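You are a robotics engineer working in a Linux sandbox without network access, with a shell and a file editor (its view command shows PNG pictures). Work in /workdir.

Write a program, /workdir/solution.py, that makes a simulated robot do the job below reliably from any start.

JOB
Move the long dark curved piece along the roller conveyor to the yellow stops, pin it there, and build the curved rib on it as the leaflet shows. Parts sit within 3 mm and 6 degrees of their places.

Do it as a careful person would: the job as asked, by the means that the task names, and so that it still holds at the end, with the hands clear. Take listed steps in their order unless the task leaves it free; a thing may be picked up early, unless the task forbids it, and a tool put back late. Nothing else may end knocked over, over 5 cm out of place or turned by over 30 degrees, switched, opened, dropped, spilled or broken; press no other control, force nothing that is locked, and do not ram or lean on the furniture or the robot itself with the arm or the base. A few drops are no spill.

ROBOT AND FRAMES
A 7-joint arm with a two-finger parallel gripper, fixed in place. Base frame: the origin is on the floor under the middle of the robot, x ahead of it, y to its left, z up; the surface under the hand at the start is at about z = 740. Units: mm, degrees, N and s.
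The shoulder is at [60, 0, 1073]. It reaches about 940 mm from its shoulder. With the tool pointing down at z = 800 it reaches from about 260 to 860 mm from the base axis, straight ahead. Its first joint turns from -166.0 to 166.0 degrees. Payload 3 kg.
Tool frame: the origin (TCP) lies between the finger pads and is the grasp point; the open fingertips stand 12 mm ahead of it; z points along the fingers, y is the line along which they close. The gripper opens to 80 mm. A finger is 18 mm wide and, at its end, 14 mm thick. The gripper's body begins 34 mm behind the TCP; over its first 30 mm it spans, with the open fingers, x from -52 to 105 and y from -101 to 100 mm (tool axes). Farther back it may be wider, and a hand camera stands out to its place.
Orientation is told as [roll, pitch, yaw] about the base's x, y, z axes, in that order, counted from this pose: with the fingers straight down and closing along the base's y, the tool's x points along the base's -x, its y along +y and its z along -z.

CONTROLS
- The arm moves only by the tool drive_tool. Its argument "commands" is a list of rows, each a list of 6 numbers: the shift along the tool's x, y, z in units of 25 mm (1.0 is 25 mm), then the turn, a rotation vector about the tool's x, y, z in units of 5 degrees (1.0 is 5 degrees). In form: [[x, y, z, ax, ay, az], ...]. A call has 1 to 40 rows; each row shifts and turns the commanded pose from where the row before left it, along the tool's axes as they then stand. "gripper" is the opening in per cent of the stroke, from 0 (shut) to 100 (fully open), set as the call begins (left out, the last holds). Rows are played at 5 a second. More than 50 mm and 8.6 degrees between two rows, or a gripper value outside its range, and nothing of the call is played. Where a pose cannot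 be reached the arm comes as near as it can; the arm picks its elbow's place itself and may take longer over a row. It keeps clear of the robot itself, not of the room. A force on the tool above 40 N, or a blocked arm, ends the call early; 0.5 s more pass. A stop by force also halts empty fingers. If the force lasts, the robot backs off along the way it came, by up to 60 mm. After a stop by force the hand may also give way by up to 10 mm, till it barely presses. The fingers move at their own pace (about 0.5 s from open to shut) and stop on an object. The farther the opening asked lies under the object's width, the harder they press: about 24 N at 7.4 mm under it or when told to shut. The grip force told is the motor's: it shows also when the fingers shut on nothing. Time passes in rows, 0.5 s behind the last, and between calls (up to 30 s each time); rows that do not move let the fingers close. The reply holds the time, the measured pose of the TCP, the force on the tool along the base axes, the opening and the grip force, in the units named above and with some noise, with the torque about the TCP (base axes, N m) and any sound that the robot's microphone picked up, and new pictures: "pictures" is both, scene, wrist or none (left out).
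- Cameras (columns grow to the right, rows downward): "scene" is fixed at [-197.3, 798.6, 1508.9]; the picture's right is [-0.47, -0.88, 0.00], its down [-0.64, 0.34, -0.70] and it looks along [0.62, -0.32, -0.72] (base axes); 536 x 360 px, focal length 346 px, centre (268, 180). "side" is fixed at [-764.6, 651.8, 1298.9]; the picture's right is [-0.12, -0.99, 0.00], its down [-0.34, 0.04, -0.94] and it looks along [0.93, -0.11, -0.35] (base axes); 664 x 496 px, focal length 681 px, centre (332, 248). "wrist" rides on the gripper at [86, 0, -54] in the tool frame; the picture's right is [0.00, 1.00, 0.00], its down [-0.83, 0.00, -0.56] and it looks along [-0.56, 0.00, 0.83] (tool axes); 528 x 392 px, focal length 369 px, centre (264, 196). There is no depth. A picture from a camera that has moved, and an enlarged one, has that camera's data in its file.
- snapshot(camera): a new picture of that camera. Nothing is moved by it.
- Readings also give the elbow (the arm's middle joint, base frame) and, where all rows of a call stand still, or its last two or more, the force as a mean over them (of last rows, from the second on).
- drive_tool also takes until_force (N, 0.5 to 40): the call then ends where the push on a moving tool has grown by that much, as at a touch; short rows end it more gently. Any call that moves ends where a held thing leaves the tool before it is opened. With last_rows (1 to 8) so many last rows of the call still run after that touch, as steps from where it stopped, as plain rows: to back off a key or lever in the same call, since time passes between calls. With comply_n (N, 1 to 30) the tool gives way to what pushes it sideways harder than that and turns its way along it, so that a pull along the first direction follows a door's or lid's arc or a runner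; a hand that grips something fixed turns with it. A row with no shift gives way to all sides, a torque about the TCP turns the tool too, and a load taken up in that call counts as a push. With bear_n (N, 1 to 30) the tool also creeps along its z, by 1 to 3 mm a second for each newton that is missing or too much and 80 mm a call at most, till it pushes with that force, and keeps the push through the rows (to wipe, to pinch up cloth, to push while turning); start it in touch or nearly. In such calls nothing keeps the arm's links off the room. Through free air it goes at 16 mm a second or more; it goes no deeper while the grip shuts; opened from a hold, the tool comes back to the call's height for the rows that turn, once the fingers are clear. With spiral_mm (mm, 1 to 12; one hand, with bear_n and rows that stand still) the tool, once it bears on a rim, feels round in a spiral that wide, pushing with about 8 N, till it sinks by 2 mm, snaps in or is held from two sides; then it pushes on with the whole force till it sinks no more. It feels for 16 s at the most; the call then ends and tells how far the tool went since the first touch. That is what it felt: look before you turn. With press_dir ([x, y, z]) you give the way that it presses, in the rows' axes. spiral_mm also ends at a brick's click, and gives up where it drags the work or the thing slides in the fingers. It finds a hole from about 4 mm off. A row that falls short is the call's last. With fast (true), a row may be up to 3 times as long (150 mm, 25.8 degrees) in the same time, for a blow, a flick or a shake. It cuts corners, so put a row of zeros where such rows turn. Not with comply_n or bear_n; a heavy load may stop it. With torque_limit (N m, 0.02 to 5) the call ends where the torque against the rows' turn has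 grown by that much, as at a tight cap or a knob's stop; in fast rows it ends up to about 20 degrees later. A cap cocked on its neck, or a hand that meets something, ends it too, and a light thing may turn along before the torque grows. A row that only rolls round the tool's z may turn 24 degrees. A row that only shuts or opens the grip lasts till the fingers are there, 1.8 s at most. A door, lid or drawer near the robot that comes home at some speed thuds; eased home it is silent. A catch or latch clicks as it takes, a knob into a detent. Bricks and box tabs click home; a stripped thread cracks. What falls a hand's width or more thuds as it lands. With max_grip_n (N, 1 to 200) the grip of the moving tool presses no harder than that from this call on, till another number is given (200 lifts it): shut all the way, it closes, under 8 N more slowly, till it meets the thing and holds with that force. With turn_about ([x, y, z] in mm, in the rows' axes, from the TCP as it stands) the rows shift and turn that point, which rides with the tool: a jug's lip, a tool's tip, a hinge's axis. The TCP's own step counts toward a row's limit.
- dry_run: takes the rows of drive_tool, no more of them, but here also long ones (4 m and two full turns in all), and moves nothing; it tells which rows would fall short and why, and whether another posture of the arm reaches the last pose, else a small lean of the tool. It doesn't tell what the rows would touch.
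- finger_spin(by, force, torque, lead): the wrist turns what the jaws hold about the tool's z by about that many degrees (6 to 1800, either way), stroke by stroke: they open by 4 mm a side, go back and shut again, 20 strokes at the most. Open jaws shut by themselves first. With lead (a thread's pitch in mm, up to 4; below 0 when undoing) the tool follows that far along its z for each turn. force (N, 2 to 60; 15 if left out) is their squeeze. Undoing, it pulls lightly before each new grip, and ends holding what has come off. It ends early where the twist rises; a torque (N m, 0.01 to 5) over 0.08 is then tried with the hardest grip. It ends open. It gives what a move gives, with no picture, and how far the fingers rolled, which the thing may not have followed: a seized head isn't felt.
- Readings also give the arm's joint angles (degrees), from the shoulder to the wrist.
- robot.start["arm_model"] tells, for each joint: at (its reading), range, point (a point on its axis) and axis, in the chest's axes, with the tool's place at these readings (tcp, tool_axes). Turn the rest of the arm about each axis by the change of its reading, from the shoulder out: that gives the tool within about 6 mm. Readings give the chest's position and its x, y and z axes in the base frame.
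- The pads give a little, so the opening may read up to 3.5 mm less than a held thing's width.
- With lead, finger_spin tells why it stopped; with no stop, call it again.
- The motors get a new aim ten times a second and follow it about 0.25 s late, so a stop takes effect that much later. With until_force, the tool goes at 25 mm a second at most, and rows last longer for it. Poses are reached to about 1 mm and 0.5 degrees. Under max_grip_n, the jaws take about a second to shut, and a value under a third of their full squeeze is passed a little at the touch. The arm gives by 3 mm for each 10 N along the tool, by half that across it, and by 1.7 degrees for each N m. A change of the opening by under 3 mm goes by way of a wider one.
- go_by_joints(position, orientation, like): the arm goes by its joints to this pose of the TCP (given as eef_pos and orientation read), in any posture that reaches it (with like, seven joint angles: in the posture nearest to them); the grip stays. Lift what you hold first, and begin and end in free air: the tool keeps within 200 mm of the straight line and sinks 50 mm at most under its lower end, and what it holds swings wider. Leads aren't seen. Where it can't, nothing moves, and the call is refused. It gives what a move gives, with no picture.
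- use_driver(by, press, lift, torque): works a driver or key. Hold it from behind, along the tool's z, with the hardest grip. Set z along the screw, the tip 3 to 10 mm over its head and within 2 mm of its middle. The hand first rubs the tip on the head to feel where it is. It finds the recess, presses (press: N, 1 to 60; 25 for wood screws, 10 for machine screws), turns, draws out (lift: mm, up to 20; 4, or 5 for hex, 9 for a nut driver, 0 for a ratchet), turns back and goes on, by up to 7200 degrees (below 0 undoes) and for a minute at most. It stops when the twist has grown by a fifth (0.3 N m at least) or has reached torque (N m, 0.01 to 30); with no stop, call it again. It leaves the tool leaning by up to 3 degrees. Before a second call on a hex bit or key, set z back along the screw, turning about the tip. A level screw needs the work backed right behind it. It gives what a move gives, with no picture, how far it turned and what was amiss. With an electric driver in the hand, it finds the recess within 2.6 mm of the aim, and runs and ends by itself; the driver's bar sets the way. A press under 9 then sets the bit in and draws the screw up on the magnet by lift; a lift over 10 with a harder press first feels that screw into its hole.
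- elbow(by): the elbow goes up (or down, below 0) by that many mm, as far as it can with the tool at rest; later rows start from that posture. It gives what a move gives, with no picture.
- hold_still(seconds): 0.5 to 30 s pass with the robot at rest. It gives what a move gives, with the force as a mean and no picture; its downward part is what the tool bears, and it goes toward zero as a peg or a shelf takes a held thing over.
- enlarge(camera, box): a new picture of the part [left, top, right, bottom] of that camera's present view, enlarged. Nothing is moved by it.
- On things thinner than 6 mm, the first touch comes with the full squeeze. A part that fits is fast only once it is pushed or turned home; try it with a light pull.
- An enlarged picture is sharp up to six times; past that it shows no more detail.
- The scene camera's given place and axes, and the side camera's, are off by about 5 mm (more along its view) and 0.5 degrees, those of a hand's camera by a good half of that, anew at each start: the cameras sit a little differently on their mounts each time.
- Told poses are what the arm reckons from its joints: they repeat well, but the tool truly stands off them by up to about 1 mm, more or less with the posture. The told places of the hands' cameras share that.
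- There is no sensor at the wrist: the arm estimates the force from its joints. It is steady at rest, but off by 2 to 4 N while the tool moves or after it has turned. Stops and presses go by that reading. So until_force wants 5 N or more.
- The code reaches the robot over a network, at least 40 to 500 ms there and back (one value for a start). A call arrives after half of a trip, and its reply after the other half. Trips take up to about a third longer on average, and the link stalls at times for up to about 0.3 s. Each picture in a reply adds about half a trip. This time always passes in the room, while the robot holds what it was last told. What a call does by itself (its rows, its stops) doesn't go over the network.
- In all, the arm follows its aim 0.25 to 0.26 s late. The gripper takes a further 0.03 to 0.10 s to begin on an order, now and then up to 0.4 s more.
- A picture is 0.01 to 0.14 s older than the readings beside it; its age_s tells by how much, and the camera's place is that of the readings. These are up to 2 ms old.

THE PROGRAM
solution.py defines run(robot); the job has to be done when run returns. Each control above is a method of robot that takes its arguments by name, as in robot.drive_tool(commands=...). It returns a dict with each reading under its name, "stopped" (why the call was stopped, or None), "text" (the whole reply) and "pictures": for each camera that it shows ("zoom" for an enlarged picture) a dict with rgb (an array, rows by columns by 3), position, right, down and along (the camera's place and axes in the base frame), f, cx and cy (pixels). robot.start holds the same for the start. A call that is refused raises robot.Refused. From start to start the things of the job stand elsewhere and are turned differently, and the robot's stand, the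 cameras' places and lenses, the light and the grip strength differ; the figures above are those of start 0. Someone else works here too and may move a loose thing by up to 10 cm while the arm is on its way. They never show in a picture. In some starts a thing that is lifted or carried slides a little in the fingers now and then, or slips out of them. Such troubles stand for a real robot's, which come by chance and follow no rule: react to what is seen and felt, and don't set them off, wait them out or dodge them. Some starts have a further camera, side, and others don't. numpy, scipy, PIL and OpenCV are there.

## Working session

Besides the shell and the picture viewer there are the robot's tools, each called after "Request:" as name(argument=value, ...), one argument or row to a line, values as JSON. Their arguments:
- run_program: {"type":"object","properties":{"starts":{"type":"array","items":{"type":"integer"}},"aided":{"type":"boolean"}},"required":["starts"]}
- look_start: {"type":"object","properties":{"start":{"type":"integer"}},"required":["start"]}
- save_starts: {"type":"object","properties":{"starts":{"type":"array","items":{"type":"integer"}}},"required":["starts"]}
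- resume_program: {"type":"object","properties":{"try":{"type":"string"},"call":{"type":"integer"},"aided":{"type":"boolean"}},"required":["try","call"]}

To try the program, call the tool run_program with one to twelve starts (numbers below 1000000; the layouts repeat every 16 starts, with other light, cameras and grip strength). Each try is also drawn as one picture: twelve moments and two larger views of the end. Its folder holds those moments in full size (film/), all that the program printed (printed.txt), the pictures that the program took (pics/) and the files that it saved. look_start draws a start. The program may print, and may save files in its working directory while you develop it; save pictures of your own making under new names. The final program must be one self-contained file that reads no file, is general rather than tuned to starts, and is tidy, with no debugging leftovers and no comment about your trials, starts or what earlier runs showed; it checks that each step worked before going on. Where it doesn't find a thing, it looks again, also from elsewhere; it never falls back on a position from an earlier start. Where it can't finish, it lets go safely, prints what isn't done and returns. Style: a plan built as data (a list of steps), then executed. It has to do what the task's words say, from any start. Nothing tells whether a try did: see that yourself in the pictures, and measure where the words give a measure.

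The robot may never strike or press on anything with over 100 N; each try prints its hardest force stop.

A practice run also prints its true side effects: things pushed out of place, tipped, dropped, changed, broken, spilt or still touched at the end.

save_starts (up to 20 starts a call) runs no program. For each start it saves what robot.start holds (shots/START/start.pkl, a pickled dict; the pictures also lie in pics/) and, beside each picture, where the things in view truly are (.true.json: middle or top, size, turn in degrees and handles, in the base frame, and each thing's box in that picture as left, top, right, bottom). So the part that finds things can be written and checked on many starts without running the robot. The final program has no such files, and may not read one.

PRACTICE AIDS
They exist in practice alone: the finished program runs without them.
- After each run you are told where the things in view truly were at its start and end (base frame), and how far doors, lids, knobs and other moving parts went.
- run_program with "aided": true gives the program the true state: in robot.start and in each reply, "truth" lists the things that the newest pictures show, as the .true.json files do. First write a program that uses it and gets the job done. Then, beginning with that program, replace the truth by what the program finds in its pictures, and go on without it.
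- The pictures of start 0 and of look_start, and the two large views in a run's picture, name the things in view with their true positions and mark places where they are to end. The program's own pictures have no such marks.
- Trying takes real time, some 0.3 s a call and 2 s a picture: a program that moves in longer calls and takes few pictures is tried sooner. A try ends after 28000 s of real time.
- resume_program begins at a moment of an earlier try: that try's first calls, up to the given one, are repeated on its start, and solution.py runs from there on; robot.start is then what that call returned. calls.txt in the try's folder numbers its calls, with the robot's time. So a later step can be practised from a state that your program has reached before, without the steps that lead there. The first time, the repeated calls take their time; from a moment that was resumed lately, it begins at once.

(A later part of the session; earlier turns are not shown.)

```bash
cd /workdir; python3 -c "
import json,pickle
import numpy as np
for i in range(16):
    d=json.load(open(f'shots/{i}/pics/000_scene.true.json'))
    s=pickle.load(open(f'shots/{i}/start.pkl','rb'))
    print('---',i,s['eef_pos'],s['chest position'],s['joint angles'], list(s['pictures']))
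    eye=[t for t in d['things'] if t['name']=='lifting eye'][0]
    a=np.radians(eye['yaw']-90); u=np.array([np.cos(a),np.sin(a)]); v=np.array([-u[1],u[0]])
    for t in d['things']:
        if 'size' not in t: print(t); continue
        if t['name'] in('web plate','fixing lug'): continue
        p=np.array(t['centre'][:2])-eye['centre'][:2]
        print('  ',t['name'][:12],t['centre'],'uv',round(p@u),round(p@v),t['yaw'],t['tilt'],t['foot_top_z'])
"
```

```text
--- 0 [412.8, 255.1, 1079.0] [0.1, -0.0, 1072.9] [33.8, -19.7, 1.9, 138.5, 0.7, 61.3, 35.3] ['scene', 'wrist', 'side']
   long dark cu [327.0, 730.0, 792.0] uv -435 158 -45.0 0 [788.0, 796.0]
   short curved [153.0, 597.0, 744.0] uv -464 -59 -50.0 0 [740.0, 748.0]
   lifting eye [523.0, 311.0, 773.0] uv 0 0 45.0 0 [743.0, 802.0]
   locating pin [623.0, 265.0, 764.0] uv 103 38 -60.0 0 [740.0, 788.0]
   locating pin [556.0, 178.0, 764.0] uv 117 -71 -176.0 0 [740.0, 788.0]
--- 1 [371.3, 141.6, 1089.9] [0.0, -0.1, 1073.0] [23.4, -38.4, 1.0, 151.5, 0.7, 66.9, 23.9] ['scene', 'wrist', 'side']
   long dark cu [398.0, 589.0, 792.0] uv -435 158 -45.0 0 [788.0, 796.0]
   short curved [224.0, 459.0, 744.0] uv -466 -57 -50.0 0 [740.0, 748.0]
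   lifting eye [594.0, 170.0, 773.0] uv 0 0 45.0 0 [743.0, 802.0]
   locating pin [617.0, 268.0, 768.0] uv -53 86 -90.0 0 [744.0, 792.0]
   locating pin [675.0, 82.0, 767.0] uv 120 -5 14.0 0 [743.0, 791.0]
--- 2 [365.4, 424.4, 1039.1] [0.1, -0.2, 1072.9] [54.0, -2.2, 0.3, 126.2, 0.0, 56.1, 54.3] ['scene', 'wrist', 'side']
   long dark cu [292.0, 695.0, 792.0] uv -435 158 -45.0 0 [788.0, 796.0]
   short curved [149.0, 591.0, 756.0] uv -462 -17 -42.0 0 [752.0, 760.0]
   lifting eye [488.0, 276.0, 773.0] uv 0 0 45.0 0 [743.0, 802.0]
   locating pin [348.0, 301.0, 764.0] uv -117 -81 148.0 0 [740.0, 788.0]
   locating pin [462.0, 368.0, 764.0] uv -83 47 -176.0 0 [740.0, 788.0]
{'name': 'conveyor roller', 'centre': [449.0, 555.0, 776.0], 'moves': 'turns', 'axis': [0.71, 0.71, 0.0], 'pivot': [449.0, 555.0, 776.0], 'now': 0.0, 'shut_open': [0.0, 360.0], 'box': [295, 154, 353, 175]}
{'name': 'conveyor roller', 'centre': [421.0, 583.0, 776.0], 'moves': 'turns', 'axis': [0.71, 0.71, 0.0], 'pivot': [421.0, 583.0, 776.0], 'now': 0.0, 'shut_open': [0.0, 360.0], 'box': [288, 145, 345, 166]}
{'name': 'conveyor roller', 'centre': [393.0, 612.0, 776.0], 'moves': 'turns', 'axis': [0.71, 0.71, 0.0], 'pivot': [393.0, 612.0, 776.0], 'now': 0.0, 'shut_open': [0.0, 360.0], 'box': [282, 136, 337, 156]}
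{'name': 'conveyor roller', 'centre': [364.0, 640.0, 776.0], 'moves': 'turns', 'axis': [0.71, 0.71, 0.0], 'pivot': [364.0, 640.0, 776.0], 'now': -0.0, 'shut_open': [0.0, 360.0], 'box': [275, 127, 329, 147]}
{'name': 'conveyor roller', 'centre': [336.0, 668.0, 776.0], 'moves': 'turns', 'axis': [0.71, 0.71, 0.0], 'pivot': [336.0, 668.0, 776.0], 'now': -0.0, 'shut_open': [0.0, 360.0], 'box': [269, 119, 322, 138]}
--- 3 [441.3, 23.9, 1002.5] [-0.0, -0.0, 1073.0] [3.5, -23.8, 0.1, 154.2, 0.1, 49.5, 3.4] ['scene', 'wrist', 'side']
   long dark cu [292.0, 695.0, 792.0] uv -435 158 -45.0 0 [788.0, 796.0]
   short curved [165.0, 616.0, 756.0] uv -469 12 -53.0 0 [752.0, 760.0]
   lifting eye [488.0, 276.0, 773.0] uv 0 0 45.0 0 [743.0, 802.0]
   locating pin [510.0, 186.0, 764.0] uv 79 -48 52.0 0 [740.0, 788.0]
   locating pin [537.0, 116.0, 764.0] uv 148 -78 36.0 0 [740.0, 788.0]
--- 4 [113.2, 399.7, 1029.5] [-0.1, -0.2, 1073.2] [76.5, -22.3, 5.8, 148.4, 2.7, 53.8, 80.2] ['scene', 'wrist', 'side']
   long dark cu [292.0, 695.0, 792.0] uv -435 158 -45.0 0 [788.0, 796.0]
   short curved [119.0, 632.0, 756.0] uv -513 -9 -34.0 0 [752.0, 760.0]
   lifting eye [488.0, 276.0, 773.0] uv 0 0 45.0 0 [743.0, 802.0]
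   locating pin [629.0, 182.0, 764.0] uv 166 33 129.0 0 [740.0, 788.0]
   locating pin [711.0, 182.0, 764.0] uv 224 91 -32.0 0 [740.0, 788.0]
{'name': 'conveyor roller', 'centre': [364.0, 640.0, 776.0], 'moves': 'turns', 'axis': [0.71, 0.71, 0.0], 'pivot': [364.0, 640.0, 776.0], 'now': -0.0, 'shut_open': [0.0, 360.0], 'box': [251, 131, 292, 157]}
{'name': 'conveyor roller', 'centre': [336.0, 668.0, 776.0], 'moves': 'turns', 'axis': [0.71, 0.71, 0.0], 'pivot': [336.0, 668.0, 776.0], 'now': -0.0, 'shut_open': [0.0, 360.0], 'box': [243, 124, 283, 149]}
{'name': 'conveyor roller', 'centre': [392.0, 612.0, 776.0], 'moves': 'turns', 'axis': [0.71, 0.71, 0.0], 'pivot': [392.0, 612.0, 776.0], 'now': 0.0, 'shut_open': [0.0, 360.0], 'box': [260, 139, 301, 166]}
{'name': 'conveyor roller', 'centre': [308.0, 697.0, 776.0], 'moves': 'turns', 'axis': [0.71, 0.71, 0.0], 'pivot': [308.0, 697.0, 776.0], 'now': -0.0, 'shut_open': [0.0, 360.0], 'box': [235, 116, 275, 141]}
{'name': 'conveyor roller', 'centre': [421.0, 583.0, 776.0], 'moves': 'turns', 'axis': [0.71, 0.71, 0.0], 'pivot': [421.0, 583.0, 776.0], 'now': 0.0, 'shut_open': [0.0, 360.0], 'box': [269, 147, 310, 175]}
--- 5 [407.3, 263.6, 1039.4] [-0.1, 0.1, 1072.9] [35.5, -17.1, 1.6, 142.1, 0.6, 55.0, 36.8] ['scene', 'wrist', 'side']
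   long dark cu [363.0, 624.0, 792.0] uv -435 158 -45.0 0 [788.0, 796.0]
   short curved [261.0, 525.0, 756.0] uv -437 16 -47.0 0 [752.0, 760.0]
   lifting eye [559.0, 205.0, 773.0] uv 0 0 45.0 0 [743.0, 802.0]
   locating pin [422.0, 231.0, 764.0] uv -115 -78 -94.0 0 [740.0, 788.0]
   locating pin [565.0, 325.0, 768.0] uv -81 89 176.0 0 [744.0, 792.0]
{'name': 'conveyor roller', 'centre': [520.0, 484.0, 776.0], 'moves': 'turns', 'axis': [0.71, 0.71, 0.0], 'pivot': [520.0, 484.0, 776.0], 'now': 0.0, 'shut_open': [0.0, 360.0], 'box': [196, 188, 247, 202]}
{'name': 'conveyor roller', 'centre': [492.0, 513.0, 776.0], 'moves': 'turns', 'axis': [0.71, 0.71, 0.0], 'pivot': [492.0, 513.0, 776.0], 'now': 0.0, 'shut_open': [0.0, 360.0], 'box': [191, 198, 243, 213]}
{'name': 'conveyor roller', 'centre': [463.0, 541.0, 776.0], 'moves': 'turns', 'axis': [0.71, 0.71, 0.0], 'pivot': [463.0, 541.0, 776.0], 'now': 0.0, 'shut_open': [0.0, 360.0], 'box': [187, 209, 240, 225]}
{'name': 'conveyor roller', 'centre': [435.0, 569.0, 776.0], 'moves': 'turns', 'axis': [0.71, 0.71, 0.0], 'pivot': [435.0, 569.0, 776.0], 'now': -0.0, 'shut_open': [0.0, 360.0], 'box': [181, 221, 236, 237]}
{'name': 'conveyor roller', 'centre': [407.0, 597.0, 776.0], 'moves': 'turns', 'axis': [0.71, 0.71, 0.0], 'pivot': [407.0, 597.0, 776.0], 'now': -0.0, 'shut_open': [0.0, 360.0], 'box': [176, 233, 233, 250]}
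--- 6 [378.3, 339.2, 1062.3] [-0.1, 0.0, 1072.9] [46.6, -13.5, 0.2, 134.9, 0.1, 58.5, 46.7] ['scene', 'wrist', 'side']
   long dark cu [327.0, 660.0, 792.0] uv -436 158 -45.0 0 [788.0, 796.0]
   short curved [178.0, 515.0, 750.0] uv -438 -49 -46.0 16 [740.0, 761.0]
   lifting eye [523.0, 240.0, 773.0] uv 0 0 45.0 0 [743.0, 802.0]
   locating pin [513.0, 360.0, 764.0] uv -92 78 45.0 0 [740.0, 788.0]
   locating pin [455.0, 220.0, 764.0] uv -34 -62 -13.0 0 [740.0, 788.0]
{'name': 'conveyor roller', 'centre': [484.0, 520.0, 776.0], 'moves': 'turns', 'axis': [0.71, 0.71, 0.0], 'pivot': [484.0, 520.0, 776.0], 'now': 0.0, 'shut_open': [0.0, 360.0], 'box': [211, 182, 253, 204]}
{'name': 'conveyor roller', 'centre': [456.0, 548.0, 776.0], 'moves': 'turns', 'axis': [0.71, 0.71, 0.0], 'pivot': [456.0, 548.0, 776.0], 'now': 0.0, 'shut_open': [0.0, 360.0], 'box': [202, 190, 244, 213]}
{'name': 'conveyor roller', 'centre': [428.0, 576.0, 776.0], 'moves': 'turns', 'axis': [0.71, 0.71, 0.0], 'pivot': [428.0, 576.0, 776.0], 'now': 0.0, 'shut_open': [0.0, 360.0], 'box': [192, 197, 236, 221]}
{'name': 'conveyor roller', 'centre': [400.0, 605.0, 776.0], 'moves': 'turns', 'axis': [0.71, 0.71, 0.0], 'pivot': [400.0, 605.0, 776.0], 'now': -0.0, 'shut_open': [0.0, 360.0], 'box': [182, 205, 226, 229]}
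{'name': 'conveyor roller', 'centre': [371.0, 633.0, 776.0], 'moves': 'turns', 'axis': [0.71, 0.71, 0.0], 'pivot': [371.0, 633.0, 776.0], 'now': -0.0, 'shut_open': [0.0, 360.0], 'box': [172, 213, 217, 238]}
--- 7 [348.2, 438.0, 1054.0] [-0.1, 0.0, 1072.9] [56.4, -2.9, 0.2, 124.6, 0.0, 58.3, 56.7] ['scene', 'wrist', 'side']
   long dark cu [257.0, 730.0, 792.0] uv -435 158 -45.0 0 [788.0, 796.0]
   short curved [94.0, 604.0, 753.0] uv -461 -47 -37.0 4 [739.0, 766.0]
   lifting eye [453.0, 311.0, 773.0] uv 0 0 45.0 0 [743.0, 802.0]
   locating pin [668.0, 164.0, 764.0] uv 256 48 81.0 0 [740.0, 788.0]
   locating pin [409.0, 275.0, 764.0] uv -6 -57 149.0 0 [740.0, 788.0]
{'name': 'conveyor roller', 'centre': [414.0, 590.0, 776.0], 'moves': 'turns', 'axis': [0.71, 0.71, 0.0], 'pivot': [414.0, 590.0, 776.0], 'now': 0.0, 'shut_open': [0.0, 360.0], 'box': [263, 137, 310, 167]}
{'name': 'conveyor roller', 'centre': [385.0, 619.0, 776.0], 'moves': 'turns', 'axis': [0.71, 0.71, 0.0], 'pivot': [385.0, 619.0, 776.0], 'now': 0.0, 'shut_open': [0.0, 360.0], 'box': [251, 131, 298, 159]}
{'name': 'conveyor roller', 'centre': [357.0, 647.0, 776.0], 'moves': 'turns', 'axis': [0.71, 0.71, 0.0], 'pivot': [357.0, 647.0, 776.0], 'now': 0.0, 'shut_open': [0.0, 360.0], 'box': [240, 124, 286, 151]}
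{'name': 'conveyor roller', 'centre': [329.0, 675.0, 776.0], 'moves': 'turns', 'axis': [0.71, 0.71, 0.0], 'pivot': [329.0, 675.0, 776.0], 'now': -0.0, 'shut_open': [0.0, 360.0], 'box': [229, 118, 275, 144]}
{'name': 'conveyor roller', 'centre': [301.0, 704.0, 776.0], 'moves': 'turns', 'axis': [0.71, 0.71, 0.0], 'pivot': [301.0, 704.0, 776.0], 'now': -0.0, 'shut_open': [0.0, 360.0], 'box': [218, 112, 264, 137]}
--- 8 [186.7, 424.4, 1024.3] [-0.0, 0.0, 1073.0] [73.0, -14.6, 0.4, 142.1, 0.2, 52.5, 73.3] ['scene', 'wrist', 'side']
   long dark cu [327.0, 801.0, 792.0] uv -435 158 -45.0 0 [788.0, 796.0]
   short curved [179.0, 664.0, 753.0] uv -443 -44 -55.0 12 [740.0, 766.0]
   lifting eye [523.0, 382.0, 773.0] uv 0 0 45.0 0 [743.0, 802.0]
   locating pin [498.0, 294.0, 764.0] uv 45 -80 90.0 0 [740.0, 788.0]
   locating pin [617.0, 186.0, 764.0] uv 205 -72 93.0 0 [740.0, 788.0]
--- 9 [385.3, 301.6, 1107.1] [-0.0, 0.2, 1072.7] [42.5, -19.5, 0.3, 134.0, 0.1, 65.5, 42.7] ['scene', 'wrist', 'side']
   long dark cu [433.0, 695.0, 792.0] uv -435 158 -45.0 0 [788.0, 796.0]
   short curved [311.0, 634.0, 756.0] uv -478 28 -39.0 0 [752.0, 760.0]
   lifting eye [629.0, 276.0, 773.0] uv 0 0 45.0 0 [743.0, 802.0]
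   locating pin [586.0, 447.0, 768.0] uv -151 91 -127.0 0 [744.0, 792.0]
   locating pin [701.0, 92.0, 764.0] uv 181 -79 -97.0 0 [740.0, 788.0]
--- 10 [131.3, 408.5, 1082.1] [-0.1, -0.2, 1073.0] [78.6, -23.7, 1.4, 141.5, 0.6, 62.2, 79.6] ['scene', 'wrist', 'side']
   long dark cu [363.0, 766.0, 792.0] uv -436 158 -45.0 0 [788.0, 796.0]
   short curved [206.0, 706.0, 756.0] uv -504 5 -54.0 0 [752.0, 760.0]
   lifting eye [559.0, 346.0, 773.0] uv 0 0 45.0 0 [743.0, 802.0]
   locating pin [515.0, 297.0, 764.0] uv 4 -66 -111.0 0 [740.0, 788.0]
   locating pin [696.0, 155.0, 764.0] uv 232 -38 -85.0 0 [740.0, 788.0]
--- 11 [373.2, 310.4, 1041.6] [0.1, -0.0, 1072.9] [44.4, -16.4, 0.3, 141.1, 0.1, 55.2, 44.6] ['scene', 'wrist', 'side']
   long dark cu [292.0, 695.0, 792.0] uv -435 158 -45.0 0 [788.0, 796.0]
   short curved [139.0, 552.0, 751.0] uv -442 -52 -57.0 4 [739.0, 762.0]
   lifting eye [488.0, 276.0, 773.0] uv 0 0 45.0 0 [743.0, 802.0]
   locating pin [400.0, 297.0, 764.0] uv -77 -47 -136.0 0 [740.0, 788.0]
   locating pin [589.0, 241.0, 764.0] uv 96 47 177.0 0 [740.0, 788.0]
{'name': 'conveyor roller', 'centre': [449.0, 555.0, 776.0], 'moves': 'turns', 'axis': [0.71, 0.71, 0.0], 'pivot': [449.0, 555.0, 776.0], 'now': 0.0, 'shut_open': [0.0, 360.0], 'box': [203, 190, 255, 204]}
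{'name': 'conveyor roller', 'centre': [421.0, 583.0, 776.0], 'moves': 'turns', 'axis': [0.71, 0.71, 0.0], 'pivot': [421.0, 583.0, 776.0], 'now': 0.0, 'shut_open': [0.0, 360.0], 'box': [198, 199, 252, 214]}
{'name': 'conveyor roller', 'centre': [392.0, 612.0, 776.0], 'moves': 'turns', 'axis': [0.71, 0.71, 0.0], 'pivot': [392.0, 612.0, 776.0], 'now': 0.0, 'shut_open': [0.0, 360.0], 'box': [192, 209, 248, 225]}
{'name': 'conveyor roller', 'centre': [364.0, 640.0, 776.0], 'moves': 'turns', 'axis': [0.71, 0.71, 0.0], 'pivot': [364.0, 640.0, 776.0], 'now': -0.0, 'shut_open': [0.0, 360.0], 'box': [186, 219, 244, 236]}
{'name': 'conveyor roller', 'centre': [336.0, 668.0, 776.0], 'moves': 'turns', 'axis': [0.71, 0.71, 0.0], 'pivot': [336.0, 668.0, 776.0], 'now': -0.0, 'shut_open': [0.0, 360.0], 'box': [180, 231, 240, 249]}
--- 12 [515.0, -54.6, 1052.2] [0.1, -0.0, 1072.9] [-5.2, -14.0, -1.5, 137.1, -0.4, 56.9, -6.5] ['scene', 'wrist', 'side']
   long dark cu [363.0, 695.0, 792.0] uv -435 158 -45.0 0 [788.0, 796.0]
   short curved [205.0, 580.0, 754.0] uv -465 -35 -46.0 24 [740.0, 767.0]
   lifting eye [559.0, 276.0, 773.0] uv 0 0 45.0 0 [743.0, 802.0]
   locating pin [606.0, 162.0, 764.0] uv 114 -47 -100.0 0 [740.0, 788.0]
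   locating pin [664.0, 255.0, 764.0] uv 89 59 -141.0 0 [740.0, 788.0]
--- 13 [126.0, 489.9, 1035.6] [-0.1, -0.1, 1072.8] [77.5, -6.8, 4.7, 132.0, 0.7, 54.7, 81.8] ['scene', 'wrist', 'side']
   long dark cu [398.0, 660.0, 792.0] uv -436 158 -45.0 0 [788.0, 796.0]
   short curved [247.0, 609.0, 756.0] uv -506 16 -55.0 0 [752.0, 760.0]
   lifting eye [594.0, 240.0, 773.0] uv 0 0 45.0 0 [743.0, 802.0]
   locating pin [758.0, 146.0, 749.0] uv 182 49 -45.0 90 [737.0, 762.0]
   locating pin [490.0, 264.0, 764.0] uv -91 -57 161.0 0 [740.0, 788.0]
{'name': 'conveyor roller', 'centre': [357.0, 718.0, 776.0], 'moves': 'turns', 'axis': [0.71, 0.71, 0.0], 'pivot': [357.0, 718.0, 776.0], 'now': -0.0, 'shut_open': [0.0, 360.0], 'box': [237, 112, 275, 129]}
{'name': 'conveyor roller', 'centre': [329.0, 746.0, 776.0], 'moves': 'turns', 'axis': [0.71, 0.71, 0.0], 'pivot': [329.0, 746.0, 776.0], 'now': -0.0, 'shut_open': [0.0, 360.0], 'box': [232, 106, 269, 123]}
{'name': 'conveyor roller', 'centre': [386.0, 689.0, 776.0], 'moves': 'turns', 'axis': [0.71, 0.71, 0.0], 'pivot': [386.0, 689.0, 776.0], 'now': -0.4, 'shut_open': [0.0, 360.0], 'box': [242, 118, 281, 136]}
{'name': 'conveyor roller', 'centre': [301.0, 774.0, 776.0], 'moves': 'turns', 'axis': [0.71, 0.71, 0.0], 'pivot': [301.0, 774.0, 776.0], 'now': -0.0, 'shut_open': [0.0, 360.0], 'box': [227, 101, 264, 117]}
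{'name': 'conveyor roller', 'centre': [414.0, 661.0, 776.0], 'moves': 'turns', 'axis': [0.71, 0.71, 0.0], 'pivot': [414.0, 661.0, 776.0], 'now': -0.0, 'shut_open': [0.0, 360.0], 'box': [248, 124, 287, 142]}
--- 14 [232.6, 501.9, 1085.0] [-0.0, -0.0, 1073.1] [69.9, -3.5, 1.1, 120.6, 0.1, 62.9, 71.0] ['scene', 'wrist', 'side']
   long dark cu [327.0, 660.0, 792.0] uv -436 158 -45.0 0 [788.0, 796.0]
   short curved [176.0, 560.0, 756.0] uv -472 -19 -41.0 0 [752.0, 760.0]
   lifting eye [523.0, 240.0, 773.0] uv 0 0 45.0 0 [743.0, 802.0]
   locating pin [397.0, 280.0, 764.0] uv -117 -61 131.0 0 [740.0, 788.0]
   locating pin [663.0, 74.0, 764.0] uv 216 -18 131.0 0 [740.0, 788.0]
{'name': 'conveyor roller', 'centre': [371.0, 633.0, 776.0], 'moves': 'turns', 'axis': [0.71, 0.71, 0.0], 'pivot': [371.0, 633.0, 776.0], 'now': -0.0, 'shut_open': [0.0, 360.0], 'box': [260, 130, 303, 146]}
{'name': 'conveyor roller', 'centre': [343.0, 661.0, 776.0], 'moves': 'turns', 'axis': [0.71, 0.71, 0.0], 'pivot': [343.0, 661.0, 776.0], 'now': -0.0, 'shut_open': [0.0, 360.0], 'box': [256, 123, 298, 138]}
{'name': 'conveyor roller', 'centre': [400.0, 604.0, 776.0], 'moves': 'turns', 'axis': [0.71, 0.71, 0.0], 'pivot': [400.0, 604.0, 776.0], 'now': -0.0, 'shut_open': [0.0, 360.0], 'box': [264, 138, 307, 155]}
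{'name': 'conveyor roller', 'centre': [315.0, 689.0, 776.0], 'moves': 'turns', 'axis': [0.71, 0.71, 0.0], 'pivot': [315.0, 689.0, 776.0], 'now': -0.4, 'shut_open': [0.0, 360.0], 'box': [253, 115, 294, 130]}
{'name': 'conveyor roller', 'centre': [428.0, 576.0, 776.0], 'moves': 'turns', 'axis': [0.71, 0.71, 0.0], 'pivot': [428.0, 576.0, 776.0], 'now': 0.0, 'shut_open': [0.0, 360.0], 'box': [268, 147, 312, 164]}
--- 15 [489.5, 177.9, 1014.6] [-0.2, -0.0, 1072.8] [22.5, -10.0, 0.1, 138.9, 0.0, 51.1, 22.4] ['scene', 'wrist', 'side']
   long dark cu [292.0, 695.0, 792.0] uv -435 158 -45.0 0 [788.0, 796.0]
   short curved [115.0, 567.0, 744.0] uv -470 -58 -38.0 0 [740.0, 748.0]
   lifting eye [488.0, 276.0, 773.0] uv 0 0 45.0 0 [743.0, 802.0]
   locating pin [654.0, 44.0, 764.0] uv 281 -47 -142.0 0 [740.0, 788.0]
   locating pin [564.0, 275.0, 764.0] uv 54 53 101.0 0 [740.0, 788.0]
{'name': 'conveyor roller', 'centre': [449.0, 555.0, 776.0], 'moves': 'turns', 'axis': [0.71, 0.71, 0.0], 'pivot': [449.0, 555.0, 776.0], 'now': 0.0, 'shut_open': [0.0, 360.0], 'box': [201, 163, 242, 188]}
```

```bash
mkdir -p /workdir/dev; cd /workdir; cat > dev/lib0.py <<'EOF'
import numpy as np, pickle
from scipy.spatial.transform import Rotation as Rot
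R0=np.diag([-1.,1,-1])
def rpy2R(o): return Rot.from_euler('xyz',o,degrees=True).as_matrix()@R0
def R2rpy(R): return Rot.from_matrix(R@R0).as_euler('xyz',degrees=True)
def Rz(a): return Rot.from_euler('z',a,degrees=True).as_matrix()
def Ry(a): return Rot.from_euler('y',a,degrees=True).as_matrix()
def Rx(a): return Rot.from_euler('x',a,degrees=True).as_matrix()
class Arm:
    def __init__(s,robot):
        s.r=robot; s.last=robot.start
        s.p=np.array(robot.start['eef_pos'],float); s.R=rpy2R(robot.start['orientation'])
        s.n=0
    def rows(s,p,R,step=30,ang=6):
        rv=Rot.from_matrix(s.R.T@R).as_rotvec(degrees=True)
        n=int(max(1,np.ceil(np.linalg.norm(p-s.p)/step),np.ceil(np.linalg.norm(rv)/ang)))
        out=[]
        for i in range(n):
            Ri=s.R@Rot.from_rotvec(rv*i/n,degrees=True).as_matrix()
            out.append(list(Ri.T@(p-s.p)/n/25)+list(rv/n/5))
        return out
    def go(s,p,R=None,step=30,ang=6,hold=1,**k):
        p=np.array(p,float); R=s.R if R is None else R
        rows=s.rows(p,R,step,ang)+[[0]*6]*hold
        while rows:
            a=s.r.drive_tool(commands=[[float(x) for x in r] for r in rows[:40]],**k); rows=rows[40:]
            if a['stopped']: break
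        s.last=a
        if a['stopped']:
            print('STOP',a['stopped']); s.p=np.array(a['eef_pos']); s.R=rpy2R(a['orientation'])
        else: s.p,s.R=p,R
        print('go',np.round(p,1),np.round(R2rpy(R),1),'->',a['eef_pos'],a['orientation'],a['force'],a['width'],a['joint angles'])
        return a
    def save(s,pic,name):
        pickle.dump({'pic':pic,'eef':s.last['eef_pos'],'ori':s.last['orientation']},open(name+'.pkl','wb'))
    def snap(s,name):
        a=s.r.snapshot(camera='wrist'); s.save(a['pictures']['wrist'],name); return a
    def zoom(s,name,box,cam='wrist'):
        a=s.r.enlarge(camera=cam,box=box); s.save(a['pictures']['zoom'],name); return a
EOF
cat > dev/e1.py <<'EOF'
def run(robot):
    A=Arm(robot)
    eye=[t for t in robot.start['truth'] if t['name']=='lifting eye'][0]
    O=np.array(eye['centre'][:2]+[0.]); S=Rz(-45)
    W=lambda u,v,z: O+S@np.array([u,v,z])
    a=A.go(W(-170,150,1020),Rz(45)@Ry(-10)@R0)
    a=A.snap('leaf0'); print(a['text'])
    for i,(x,y) in enumerate([(0,0),(264,0),(0,196),(264,196),(132,98)]):
        a=A.zoom(f'leafz{i}',[x,y,x+264,y+196])
    print(a['text']); print({k:(v if k!='rgb' else v.shape) for k,v in a['pictures']['zoom'].items()})
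    for i,u in enumerate([-470,-300,-170,0,100]):
        for j,v in enumerate([0,160]):
            A.go(W(u,v-40,900),Rz(45)@Ry(15)@R0)
            A.snap(f'v{i}{j}')
EOF
cat dev/lib0.py dev/e1.py > solution.py
```

```text
(no output)
```

Request:
run_program(
  starts=[0],
  aided=true,
)

```text
start 0: the program ran to its end; ended at 27 s after 27 calls; force stops 0; side effects: none; picture: runs/003_start0/film.png
truly, at the start (base frame, mm): long dark curved piece middle [327.0, 730.0, 792.0], turned -45.0 degrees; short curved strip middle [153.0, 597.0, 744.0], turned -50.0 degrees; web plate middle [333.0, 501.0, 771.0], turned 45.0 degrees; web plate middle [366.0, 469.0, 771.0], turned 45.0 degrees; web plate middle [398.0, 436.0, 771.0], turned 45.0 degrees; web plate middle [431.0, 404.0, 771.0], turned 45.0 degrees; fixing lug middle [491.0, 344.0, 764.0], turned 45.0 degrees; lifting eye middle [523.0, 311.0, 773.0], turned 45.0 degrees; fixing lug middle [556.0, 278.0, 764.0], turned 45.0 degrees; locating pin middle [623.0, 265.0, 764.0], turned -60.0 degrees; locating pin middle [556.0, 178.0, 764.0], turned -176.0 degrees
truly, at the end (base frame, mm): long dark curved piece middle [327.0, 730.0, 792.0], turned -45.0 degrees; short curved strip middle [153.0, 597.0, 744.0], turned -50.0 degrees; web plate middle [333.0, 501.0, 771.0], turned 45.0 degrees; web plate middle [366.0, 469.0, 771.0], turned 45.0 degrees; web plate middle [398.0, 436.0, 771.0], turned 45.0 degrees; web plate middle [431.0, 404.0, 771.0], turned 45.0 degrees; fixing lug middle [491.0, 344.0, 764.0], turned 45.0 degrees; lifting eye middle [523.0, 311.0, 773.0], turned 45.0 degrees; fixing lug middle [556.0, 278.0, 764.0], turned 45.0 degrees; locating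 pin middle [623.0, 265.0, 764.0], turned -60.0 degrees; locating pin middle [556.0, 178.0, 764.0], turned -176.0 degrees; conveyor roller middle [484.0, 590.0, 776.0], turned to 0.0 degrees (shut 0.0, open 360.0); conveyor roller middle [456.0, 619.0, 776.0], turned to 0.0 degrees (shut 0.0, open 360.0); curved rib leaflet middle [760.0, 703.0, 873.0], turned -49.0 degrees; conveyor roller middle [428.0, 647.0, 776.0], turned to 0.0 degrees (shut 0.0, open 360.0)
truly, parts that move: conveyor roller turns from 0 (shut) to 360 (open) degrees: 0 at the start, 0 to 0 on the way, 0 at the end; conveyor roller turns from 0 (shut) to 360 (open) degrees: 0 at the start, 0 to 0 on the way, 0 at the end; conveyor roller turns from 0 (shut) to 360 (open) degrees: 0 at the start, 0 to 0 on the way, 0 at the end; conveyor roller turns from 0 (shut) to 360 (open) degrees: -0 at the start, -0 to -0 on the way, -0 at the end; conveyor roller turns from 0 (shut) to 360 (open) degrees: -0 at the start, -0 to -0 on the way, -0 at the end; conveyor roller turns from 0 (shut) to 360 (open) degrees: -0.4 at the start, -0.4 to -0.4 on the way, -0.4 at the end; conveyor roller turns from 0 (shut) to 360 (open) degrees: -0 at the start, -0 to -0 on the way, -0 at the end; conveyor roller turns from 0 (shut) to 360 (open) degrees: -0 at the start, -0 to -0 on the way, -0 at the end
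go [ 508.9  537.3 1020. ] [  0. -10.  45.] -> [508.8, 537.8, 1019.5] [-0.1, -10.1, 45.1] [0.0, -0.4, -1.0] 79.9 [41.1, 24.4, 10.7, 95.9, -7.0, 50.3, 9.4]
taken
2.00 times; it has an f, cx and cy of its own
{'position': array([ 442.5,  470.7, 1057.9]), 'right': array([-7.084e-01,  7.059e-01, -4.000e-04]), 'down': array([0.5043, 0.5065, 0.6994]), 'along': array([ 0.4938,  0.4952, -0.7148]), 'f': 737.9, 'cx': 264.0, 'cy': 196.0, 'age_s': 0.126, 'rgb': (392, 528, 3)}
go [162.4 615.1 900. ] [ 0. 15. 45.] -> [161.7, 614.6, 899.6] [-0.1, 15.0, 45.1] [-0.3, -2.6, 0.3] 79.9 [62.0, 32.5, 19.1, 98.7, -2.1, 62.9, 35.4]
go [275.5 728.2 900. ] [ 0. 15. 45.] -> [273.5, 725.6, 900.1] [0.0, 14.9, 45.1] [0.2, -1.2, 0.7] 79.9 [67.9, 71.9, 14.1, 27.0, -6.3, 94.9, 29.0]
go [282.6 494.8 900. ] [ 0. 15. 45.] -> [279.7, 492.7, 899.4] [-0.1, 14.9, 45.1] [0.7, -0.6, 0.6] 79.9 [51.0, 19.7, 14.2, 117.7, 0.3, 57.3, 19.7]
go [395.7 608.  900. ] [ 0. 15. 45.] -> [393.5, 606.2, 898.9] [-0.1, 15.0, 45.1] [0.9, -1.2, 0.9] 79.9 [52.3, 45.9, 11.3, 73.8, -4.2, 75.4, 17.7]
go [374.5 402.9 900. ] [ 0. 15. 45.] -> [372.4, 400.8, 899.6] [-0.1, 15.0, 45.1] [1.2, 0.0, -0.1] 79.9 [40.9, 15.2, 11.0, 123.9, -1.5, 56.0, 7.7]
go [487.6 516.1 900. ] [ 0. 15. 45.] -> [485.3, 514.1, 899.3] [-0.1, 15.1, 45.1] [-0.3, -2.8, -1.0] 79.9 [43.0, 40.9, 9.4, 82.1, -5.0, 72.5, 7.9]
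go [494.7 282.7 900. ] [ 0. 15. 45.] -> [492.9, 280.3, 899.0] [-0.1, 15.0, 45.1] [-0.2, -1.3, -1.7] 79.9 [28.5, 16.1, 5.4, 122.4, -5.3, 56.4, -7.7]
go [607.9 395.9 900. ] [ 0. 15. 45.] -> [606.2, 393.9, 899.0] [-0.1, 15.1, 45.1] [-1.6, -3.3, -1.0] 79.9 [33.3, 41.8, 4.2, 80.2, -5.3, 73.2, -6.1]
go [565.4 212.  900. ] [ 0. 15. 45.] -> [563.9, 210.2, 899.0] [-0.1, 15.0, 45.1] [0.1, -1.3, -0.2] 79.9 [23.2, 20.1, 1.0, 116.3, -6.8, 57.8, -16.6]
go [678.6 325.1 900. ] [ 0. 15. 45.] -> [677.2, 323.3, 898.6] [-0.1, 15.1, 45.1] [-1.3, -0.5, -0.2] 79.9 [27.1, 46.5, 2.5, 71.9, -6.2, 76.2, -13.8]
```

```bash
cd /workdir; ls runs/003_start0 runs/003_start0/*/ ; cat runs/003_start0/calls.txt | head -20
```

```text
runs/003_start0:
calls.txt
film
film.png
leaf0.pkl
leafz0.pkl
leafz1.pkl
leafz2.pkl
leafz3.pkl
leafz4.pkl
pics
printed.txt
solution.py
v00.pkl
v01.pkl
v10.pkl
v11.pkl
v20.pkl
v21.pkl
v30.pkl
v31.pkl
v40.pkl
v41.pkl

runs/003_start0/film/:
00_0s.png
01_0s.png
02_7s.png
03_7s.png
04_14s.png
05_14s.png
06_21s.png
07_21s.png
08_27s.png
09_27s.png
10_27s.png
11_27s.png

runs/003_start0/pics/:
000_scene.json
000_scene.png
000_side.json
000_side.png
000_wrist.json
000_wrist.png
002_wrist.json
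002_wrist.png
003_zoom.json
003_zoom.png
004_zoom.json
004_zoom.png
005_zoom.json
005_zoom.png
006_zoom.json
006_zoom.png
007_zoom.json
007_zoom.png
010_wrist.json
010_wrist.png
012_wrist.json
012_wrist.png
014_wrist.json
014_wrist.png
017_wrist.json
017_wrist.png
019_wrist.json
019_wrist.png
021_wrist.json
021_wrist.png
024_wrist.json
024_wrist.png
026_wrist.json
026_wrist.png
028_wrist.json
028_wrist.png
031_wrist.json
031_wrist.png
1 3.0 s drive_tool
2 3.1 s snapshot
3 3.2 s enlarge
4 3.3 s enlarge
5 3.4 s enlarge
6 3.5 s enlarge
7 3.6 s enlarge
8 7.0 s drive_tool
9 7.1 s snapshot
10 9.1 s drive_tool
11 9.2 s snapshot
12 11.9 s drive_tool
13 12.0 s snapshot
14 14.0 s drive_tool
15 14.1 s snapshot
16 16.3 s drive_tool
17 16.4 s snapshot
18 18.4 s drive_tool
19 18.4 s snapshot
20 20.8 s drive_tool
```

```bash
cd /workdir; python3 -c "
from PIL import Image
d='runs/003_start0/pics/'
W=Image.new('RGB',(528*2,392*2))
for i in range(4):
    W.paste(Image.open(d+f'00{3+i}_zoom.png'),((i%2)*528,(i//2)*392))
W.rotate(180).resize((1584,1176),Image.LANCZOS).save('t.png')
W=Image.new('RGB',(528*4,392*3))
for i,n in enumerate([10,12,14,17,19,21,24,26,28,31]):
    W.paste(Image.open(d+f'0{n}_wrist.png').rotate(180),((i%4)*528,(i//4)*392))
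W.save('t2.png')
"
```

```text
(no output)
```

View /workdir/t.png

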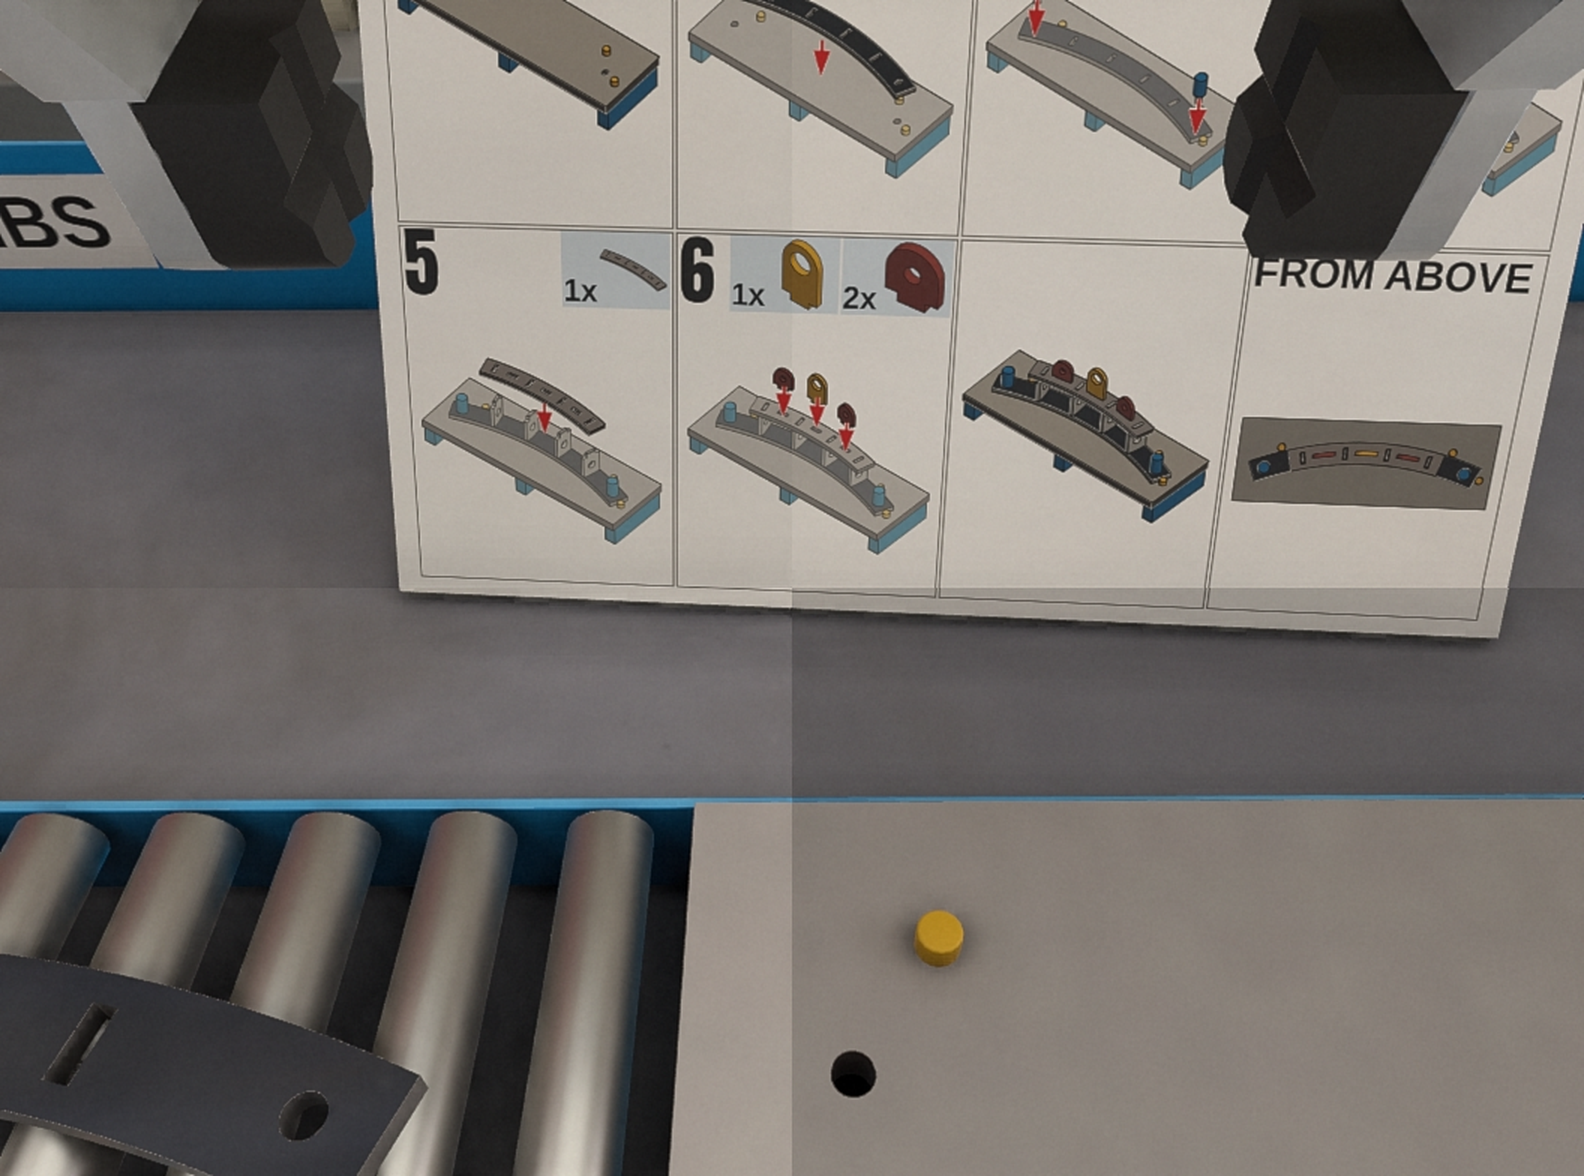

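View /workdir/t2.png

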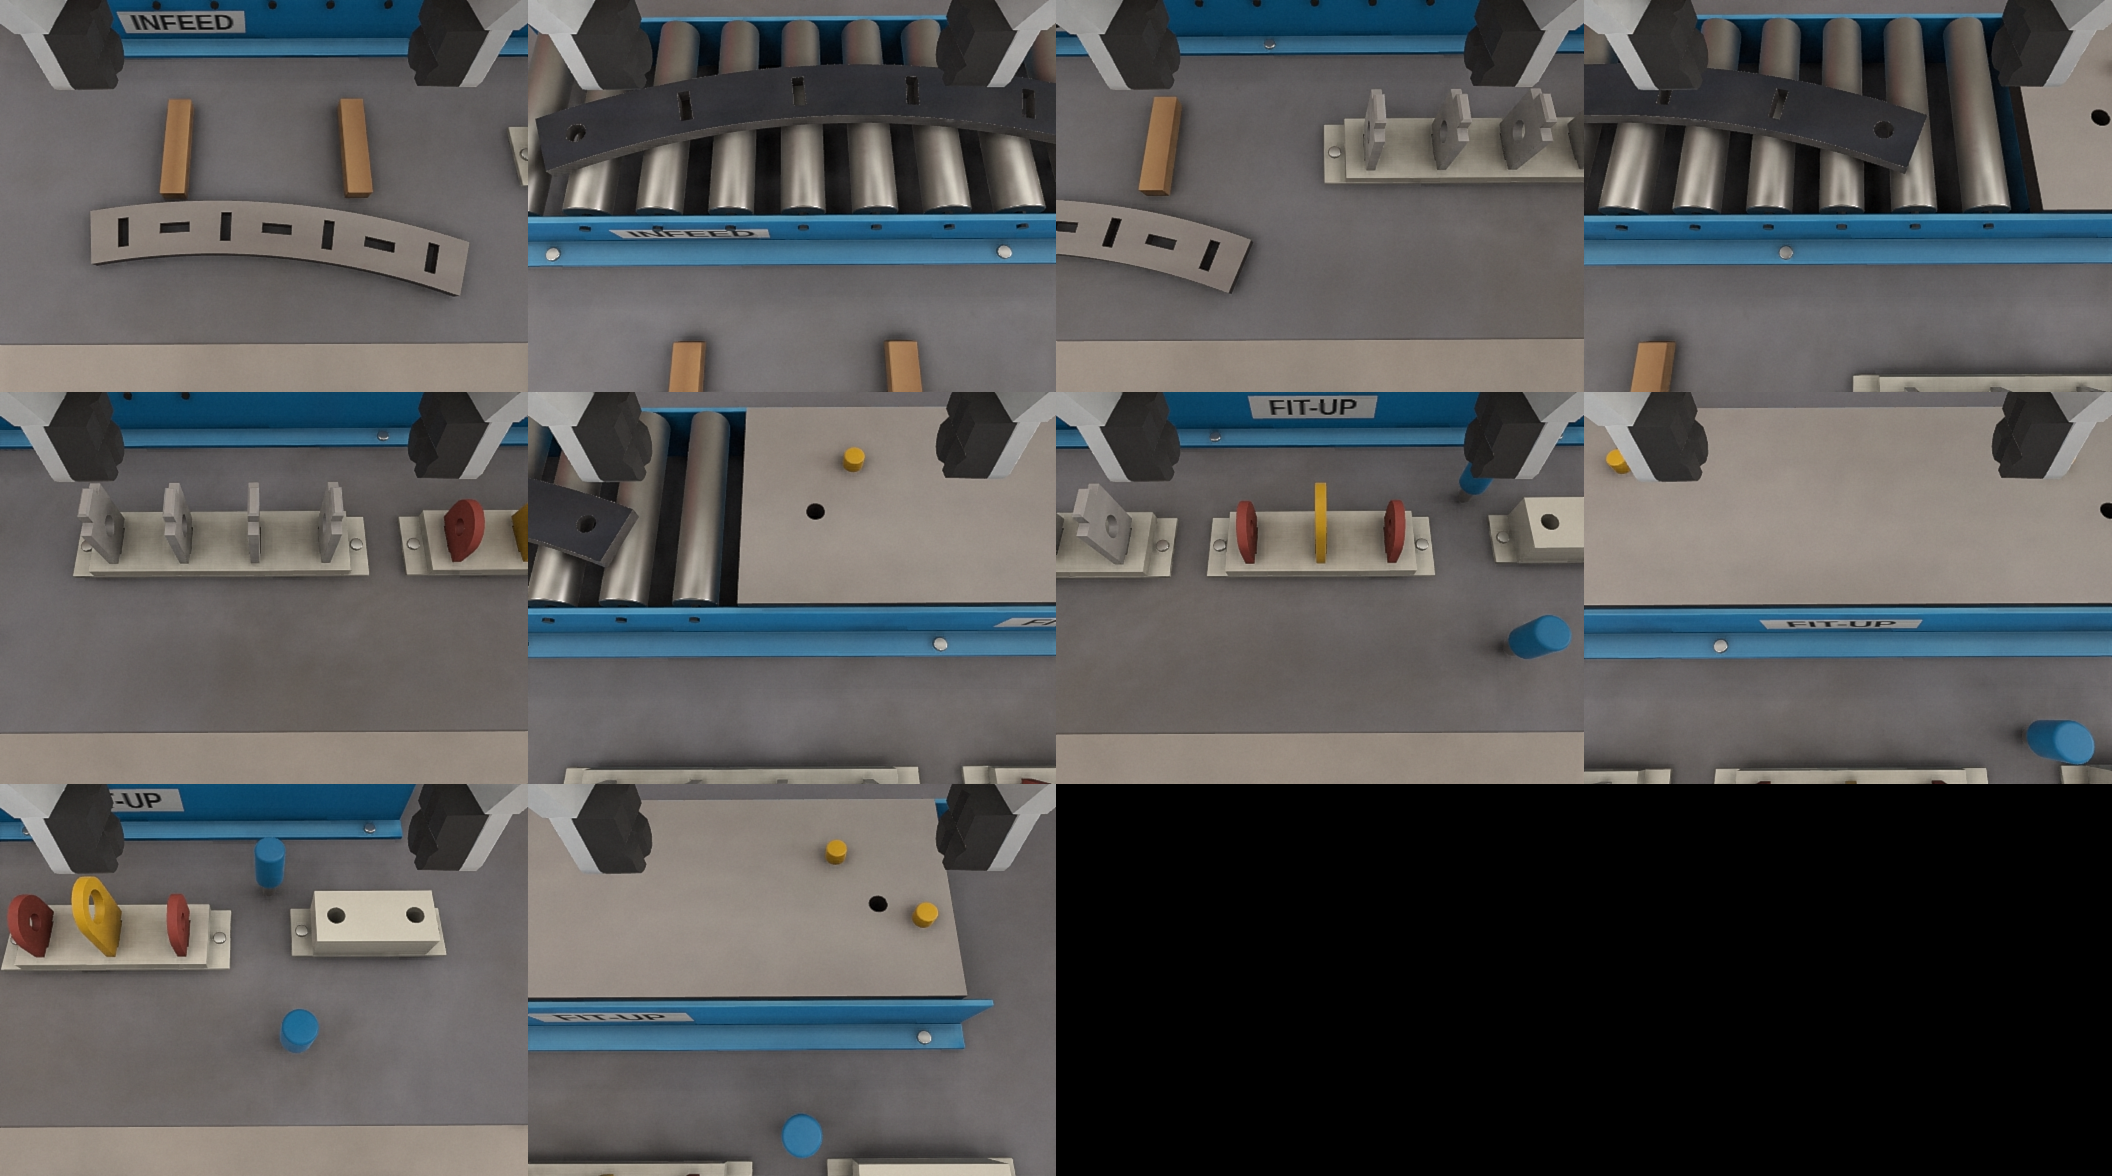

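```bash
cd /workdir; python3 - <<'EOF'
import pickle,numpy as np
for i in range(16):
    s=pickle.load(open(f'shots/{i}/start.pkl','rb'))
    T=np.array(s['arm_model']['tool_axes']); w=s['pictures']['wrist']
    print(i,np.round(T@(w['position']-s['eef_pos']),1),np.round(T@w['along'],4),w['f'],w['rgb'].shape,s['pictures']['scene']['f'],s['pictures']['scene']['position'])
EOF
cat > dev/e1.py <<'EOF'
MP=np.array([86,0,-54.]); 
def run(robot):
    A=Arm(robot)
    eye=[t for t in robot.start['truth'] if t['name']=='lifting eye'][0]
    O=np.array(eye['centre'][:2]+[0.]); S=Rz(-45)
    W=lambda u,v,z: O+S@np.array([u,v,z])
    def look(P,d,yaw,pitch):
        R=Rz(yaw)@Ry(pitch)@R0
        al=R@np.array([-.5623,0,.827])
        a=A.go(P-al*d-R@MP,R,hold=2)
        A.p=np.array(a['eef_pos']) if np.linalg.norm(A.p-a['eef_pos'])>1.5 else A.p
    k=0
    for P in [W(130,160,788)]:
        for yaw,pitch,d in [(-45,0,230),(-45,20,300),(45,0,200),(45,30,300),(45,30,180),(135,0,230),(135,10,300),(0,0,250),(90,0,250)]:
            look(P,d,yaw,pitch); A.snap(f'c{k}'); k+=1
    for u in (-140,-10): 
        look(W(u,150,788),330,45,30); A.snap(f'c{k}'); k+=1
    for i,u in enumerate((-560,-435,-310)):
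        look(W(u,150,796),300,45,10); A.zoom(f'long{i}',[132,98,396,294])
    for i,u in enumerate((-520,-410)):
        look(W(u,-55,748),300,45,34); A.zoom(f'strip{i}',[132,98,396,294])
    look(W(-131,0,770),220,135,-10); A.zoom('web0',[176,131,352,261])
    look(W(-269,0,770),220,-45,-10); A.zoom('web1',[176,131,352,261])
    look(W(-154,0,770),220,45,34); A.zoom('web2',[176,131,352,261])
    look(W(-46,0,770),220,-45,-10); A.zoom('lug0',[176,131,352,261])
    look(W(0,0,770),220,-45,-10); A.zoom('lug1',[176,131,352,261])
    look(W(23,0,770),220,45,34); A.zoom('lug2',[176,131,352,261])
    look(W(117,-71,760),220,45,-15); A.zoom('pin0',[176,131,352,261])
    A.go(W(-100,100,1000),Rz(45)@R0)
    for g in (100,50,20,0):
        A.go(A.p,hold=4,gripper=g); A.snap(f'fing{g}')
    A.go(A.p,hold=4,gripper=40)
    s=robot.start['pictures']['side']; d=A.p-s['position']; x=s['cx']+s['f']*(d@s['right'])/(d@s['along']); y=s['cy']+s['f']*(d@s['down'])/(d@s['along'])
    A.go(A.p,Rz(-5)@R0); A.zoom('hand0',[int(x-80),int(y-90),int(x+80),int(y+30)],'side')
    A.go(A.p,Rz(85)@R0); A.zoom('hand1',[int(x-80),int(y-90),int(x+80),int(y+30)],'side')
    look(W(-100,400,880),450,45,-20); A.zoom('leaf',[66,20,462,314])
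EOF
cat dev/lib0.py dev/e1.py > solution.py
```

```text
0 [ 85.9   0.1 -54. ] [-0.5624  0.0009  0.8269] 368.9 (392, 528, 3) 345.6 [-197.3  798.6 1508.9]
1 [ 86.6   0.2 -54.2] [-0.5624  0.      0.8269] 368.9 (392, 528, 3) 494.5 [-528.5  545.5 1631.9]
2 [ 86.2  -0.1 -54.2] [-0.5619 -0.0009  0.8273] 368.9 (392, 528, 3) 472.1 [ 670.9 -259.6 1410.6]
3 [ 85.9   0.2 -54. ] [-0.562  -0.0012  0.8272] 368.9 (392, 528, 3) 494.5 [-613.1  684.6 1687.8]
4 [ 86.2   0.4 -54. ] [-0.5617  0.      0.8273] 368.9 (392, 528, 3) 401.4 [ 463.9 -153.2 1633.4]
5 [ 86.3  -0.5 -54.2] [-0.5615 -0.0012  0.8275] 368.9 (392, 528, 3) 378.4 [-151.7  801.8 1478.4]
6 [ 86.3  -0.1 -54.5] [-5.624e-01  3.000e-04  8.268e-01] 368.9 (392, 528, 3) 494.5 [-601.3  631.6 1623.8]
7 [ 85.7  -0.  -54.2] [-5.633e-01 -1.000e-04  8.263e-01] 368.9 (392, 528, 3) 491.8 [ 402.9 -330.  1435.1]
8 [ 86.1   0.3 -54. ] [-5.614e-01  8.000e-04  8.276e-01] 368.9 (392, 528, 3) 339.0 [ 671.8  -84.7 1535.8]
9 [ 86.1  -0.2 -54.3] [-5.606e-01  5.000e-04  8.281e-01] 368.9 (392, 528, 3) 336.1 [ 807.7 -123.8 1558.4]
10 [ 86.3   0.2 -54.4] [-5.611e-01 -3.000e-04  8.278e-01] 368.9 (392, 528, 3) 350.3 [-198.5  940.2 1415.1]
11 [ 86.    0.1 -54.1] [-0.5616  0.0012  0.8274] 368.9 (392, 528, 3) 388.2 [-265.4  910.7 1378.6]
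12 [ 86.4   0.3 -53.9] [-5.626e-01  8.000e-04  8.267e-01] 368.9 (392, 528, 3) 417.3 [ 580.  -161.5 1673.1]
13 [ 86.1   0.5 -54.2] [-0.5632 -0.0016  0.8264] 368.9 (392, 528, 3) 366.0 [ 689.3 -239.2 1487.3]
14 [ 86.1   0.  -54.1] [-0.5624  0.      0.8269] 368.9 (392, 528, 3) 492.0 [ 853.3 -423.6 1798.3]
15 [ 86.2   0.1 -54.2] [-0.5638 -0.      0.826 ] 368.9 (392, 528, 3) 494.5 [-474.9  618.9 1860.7]
```

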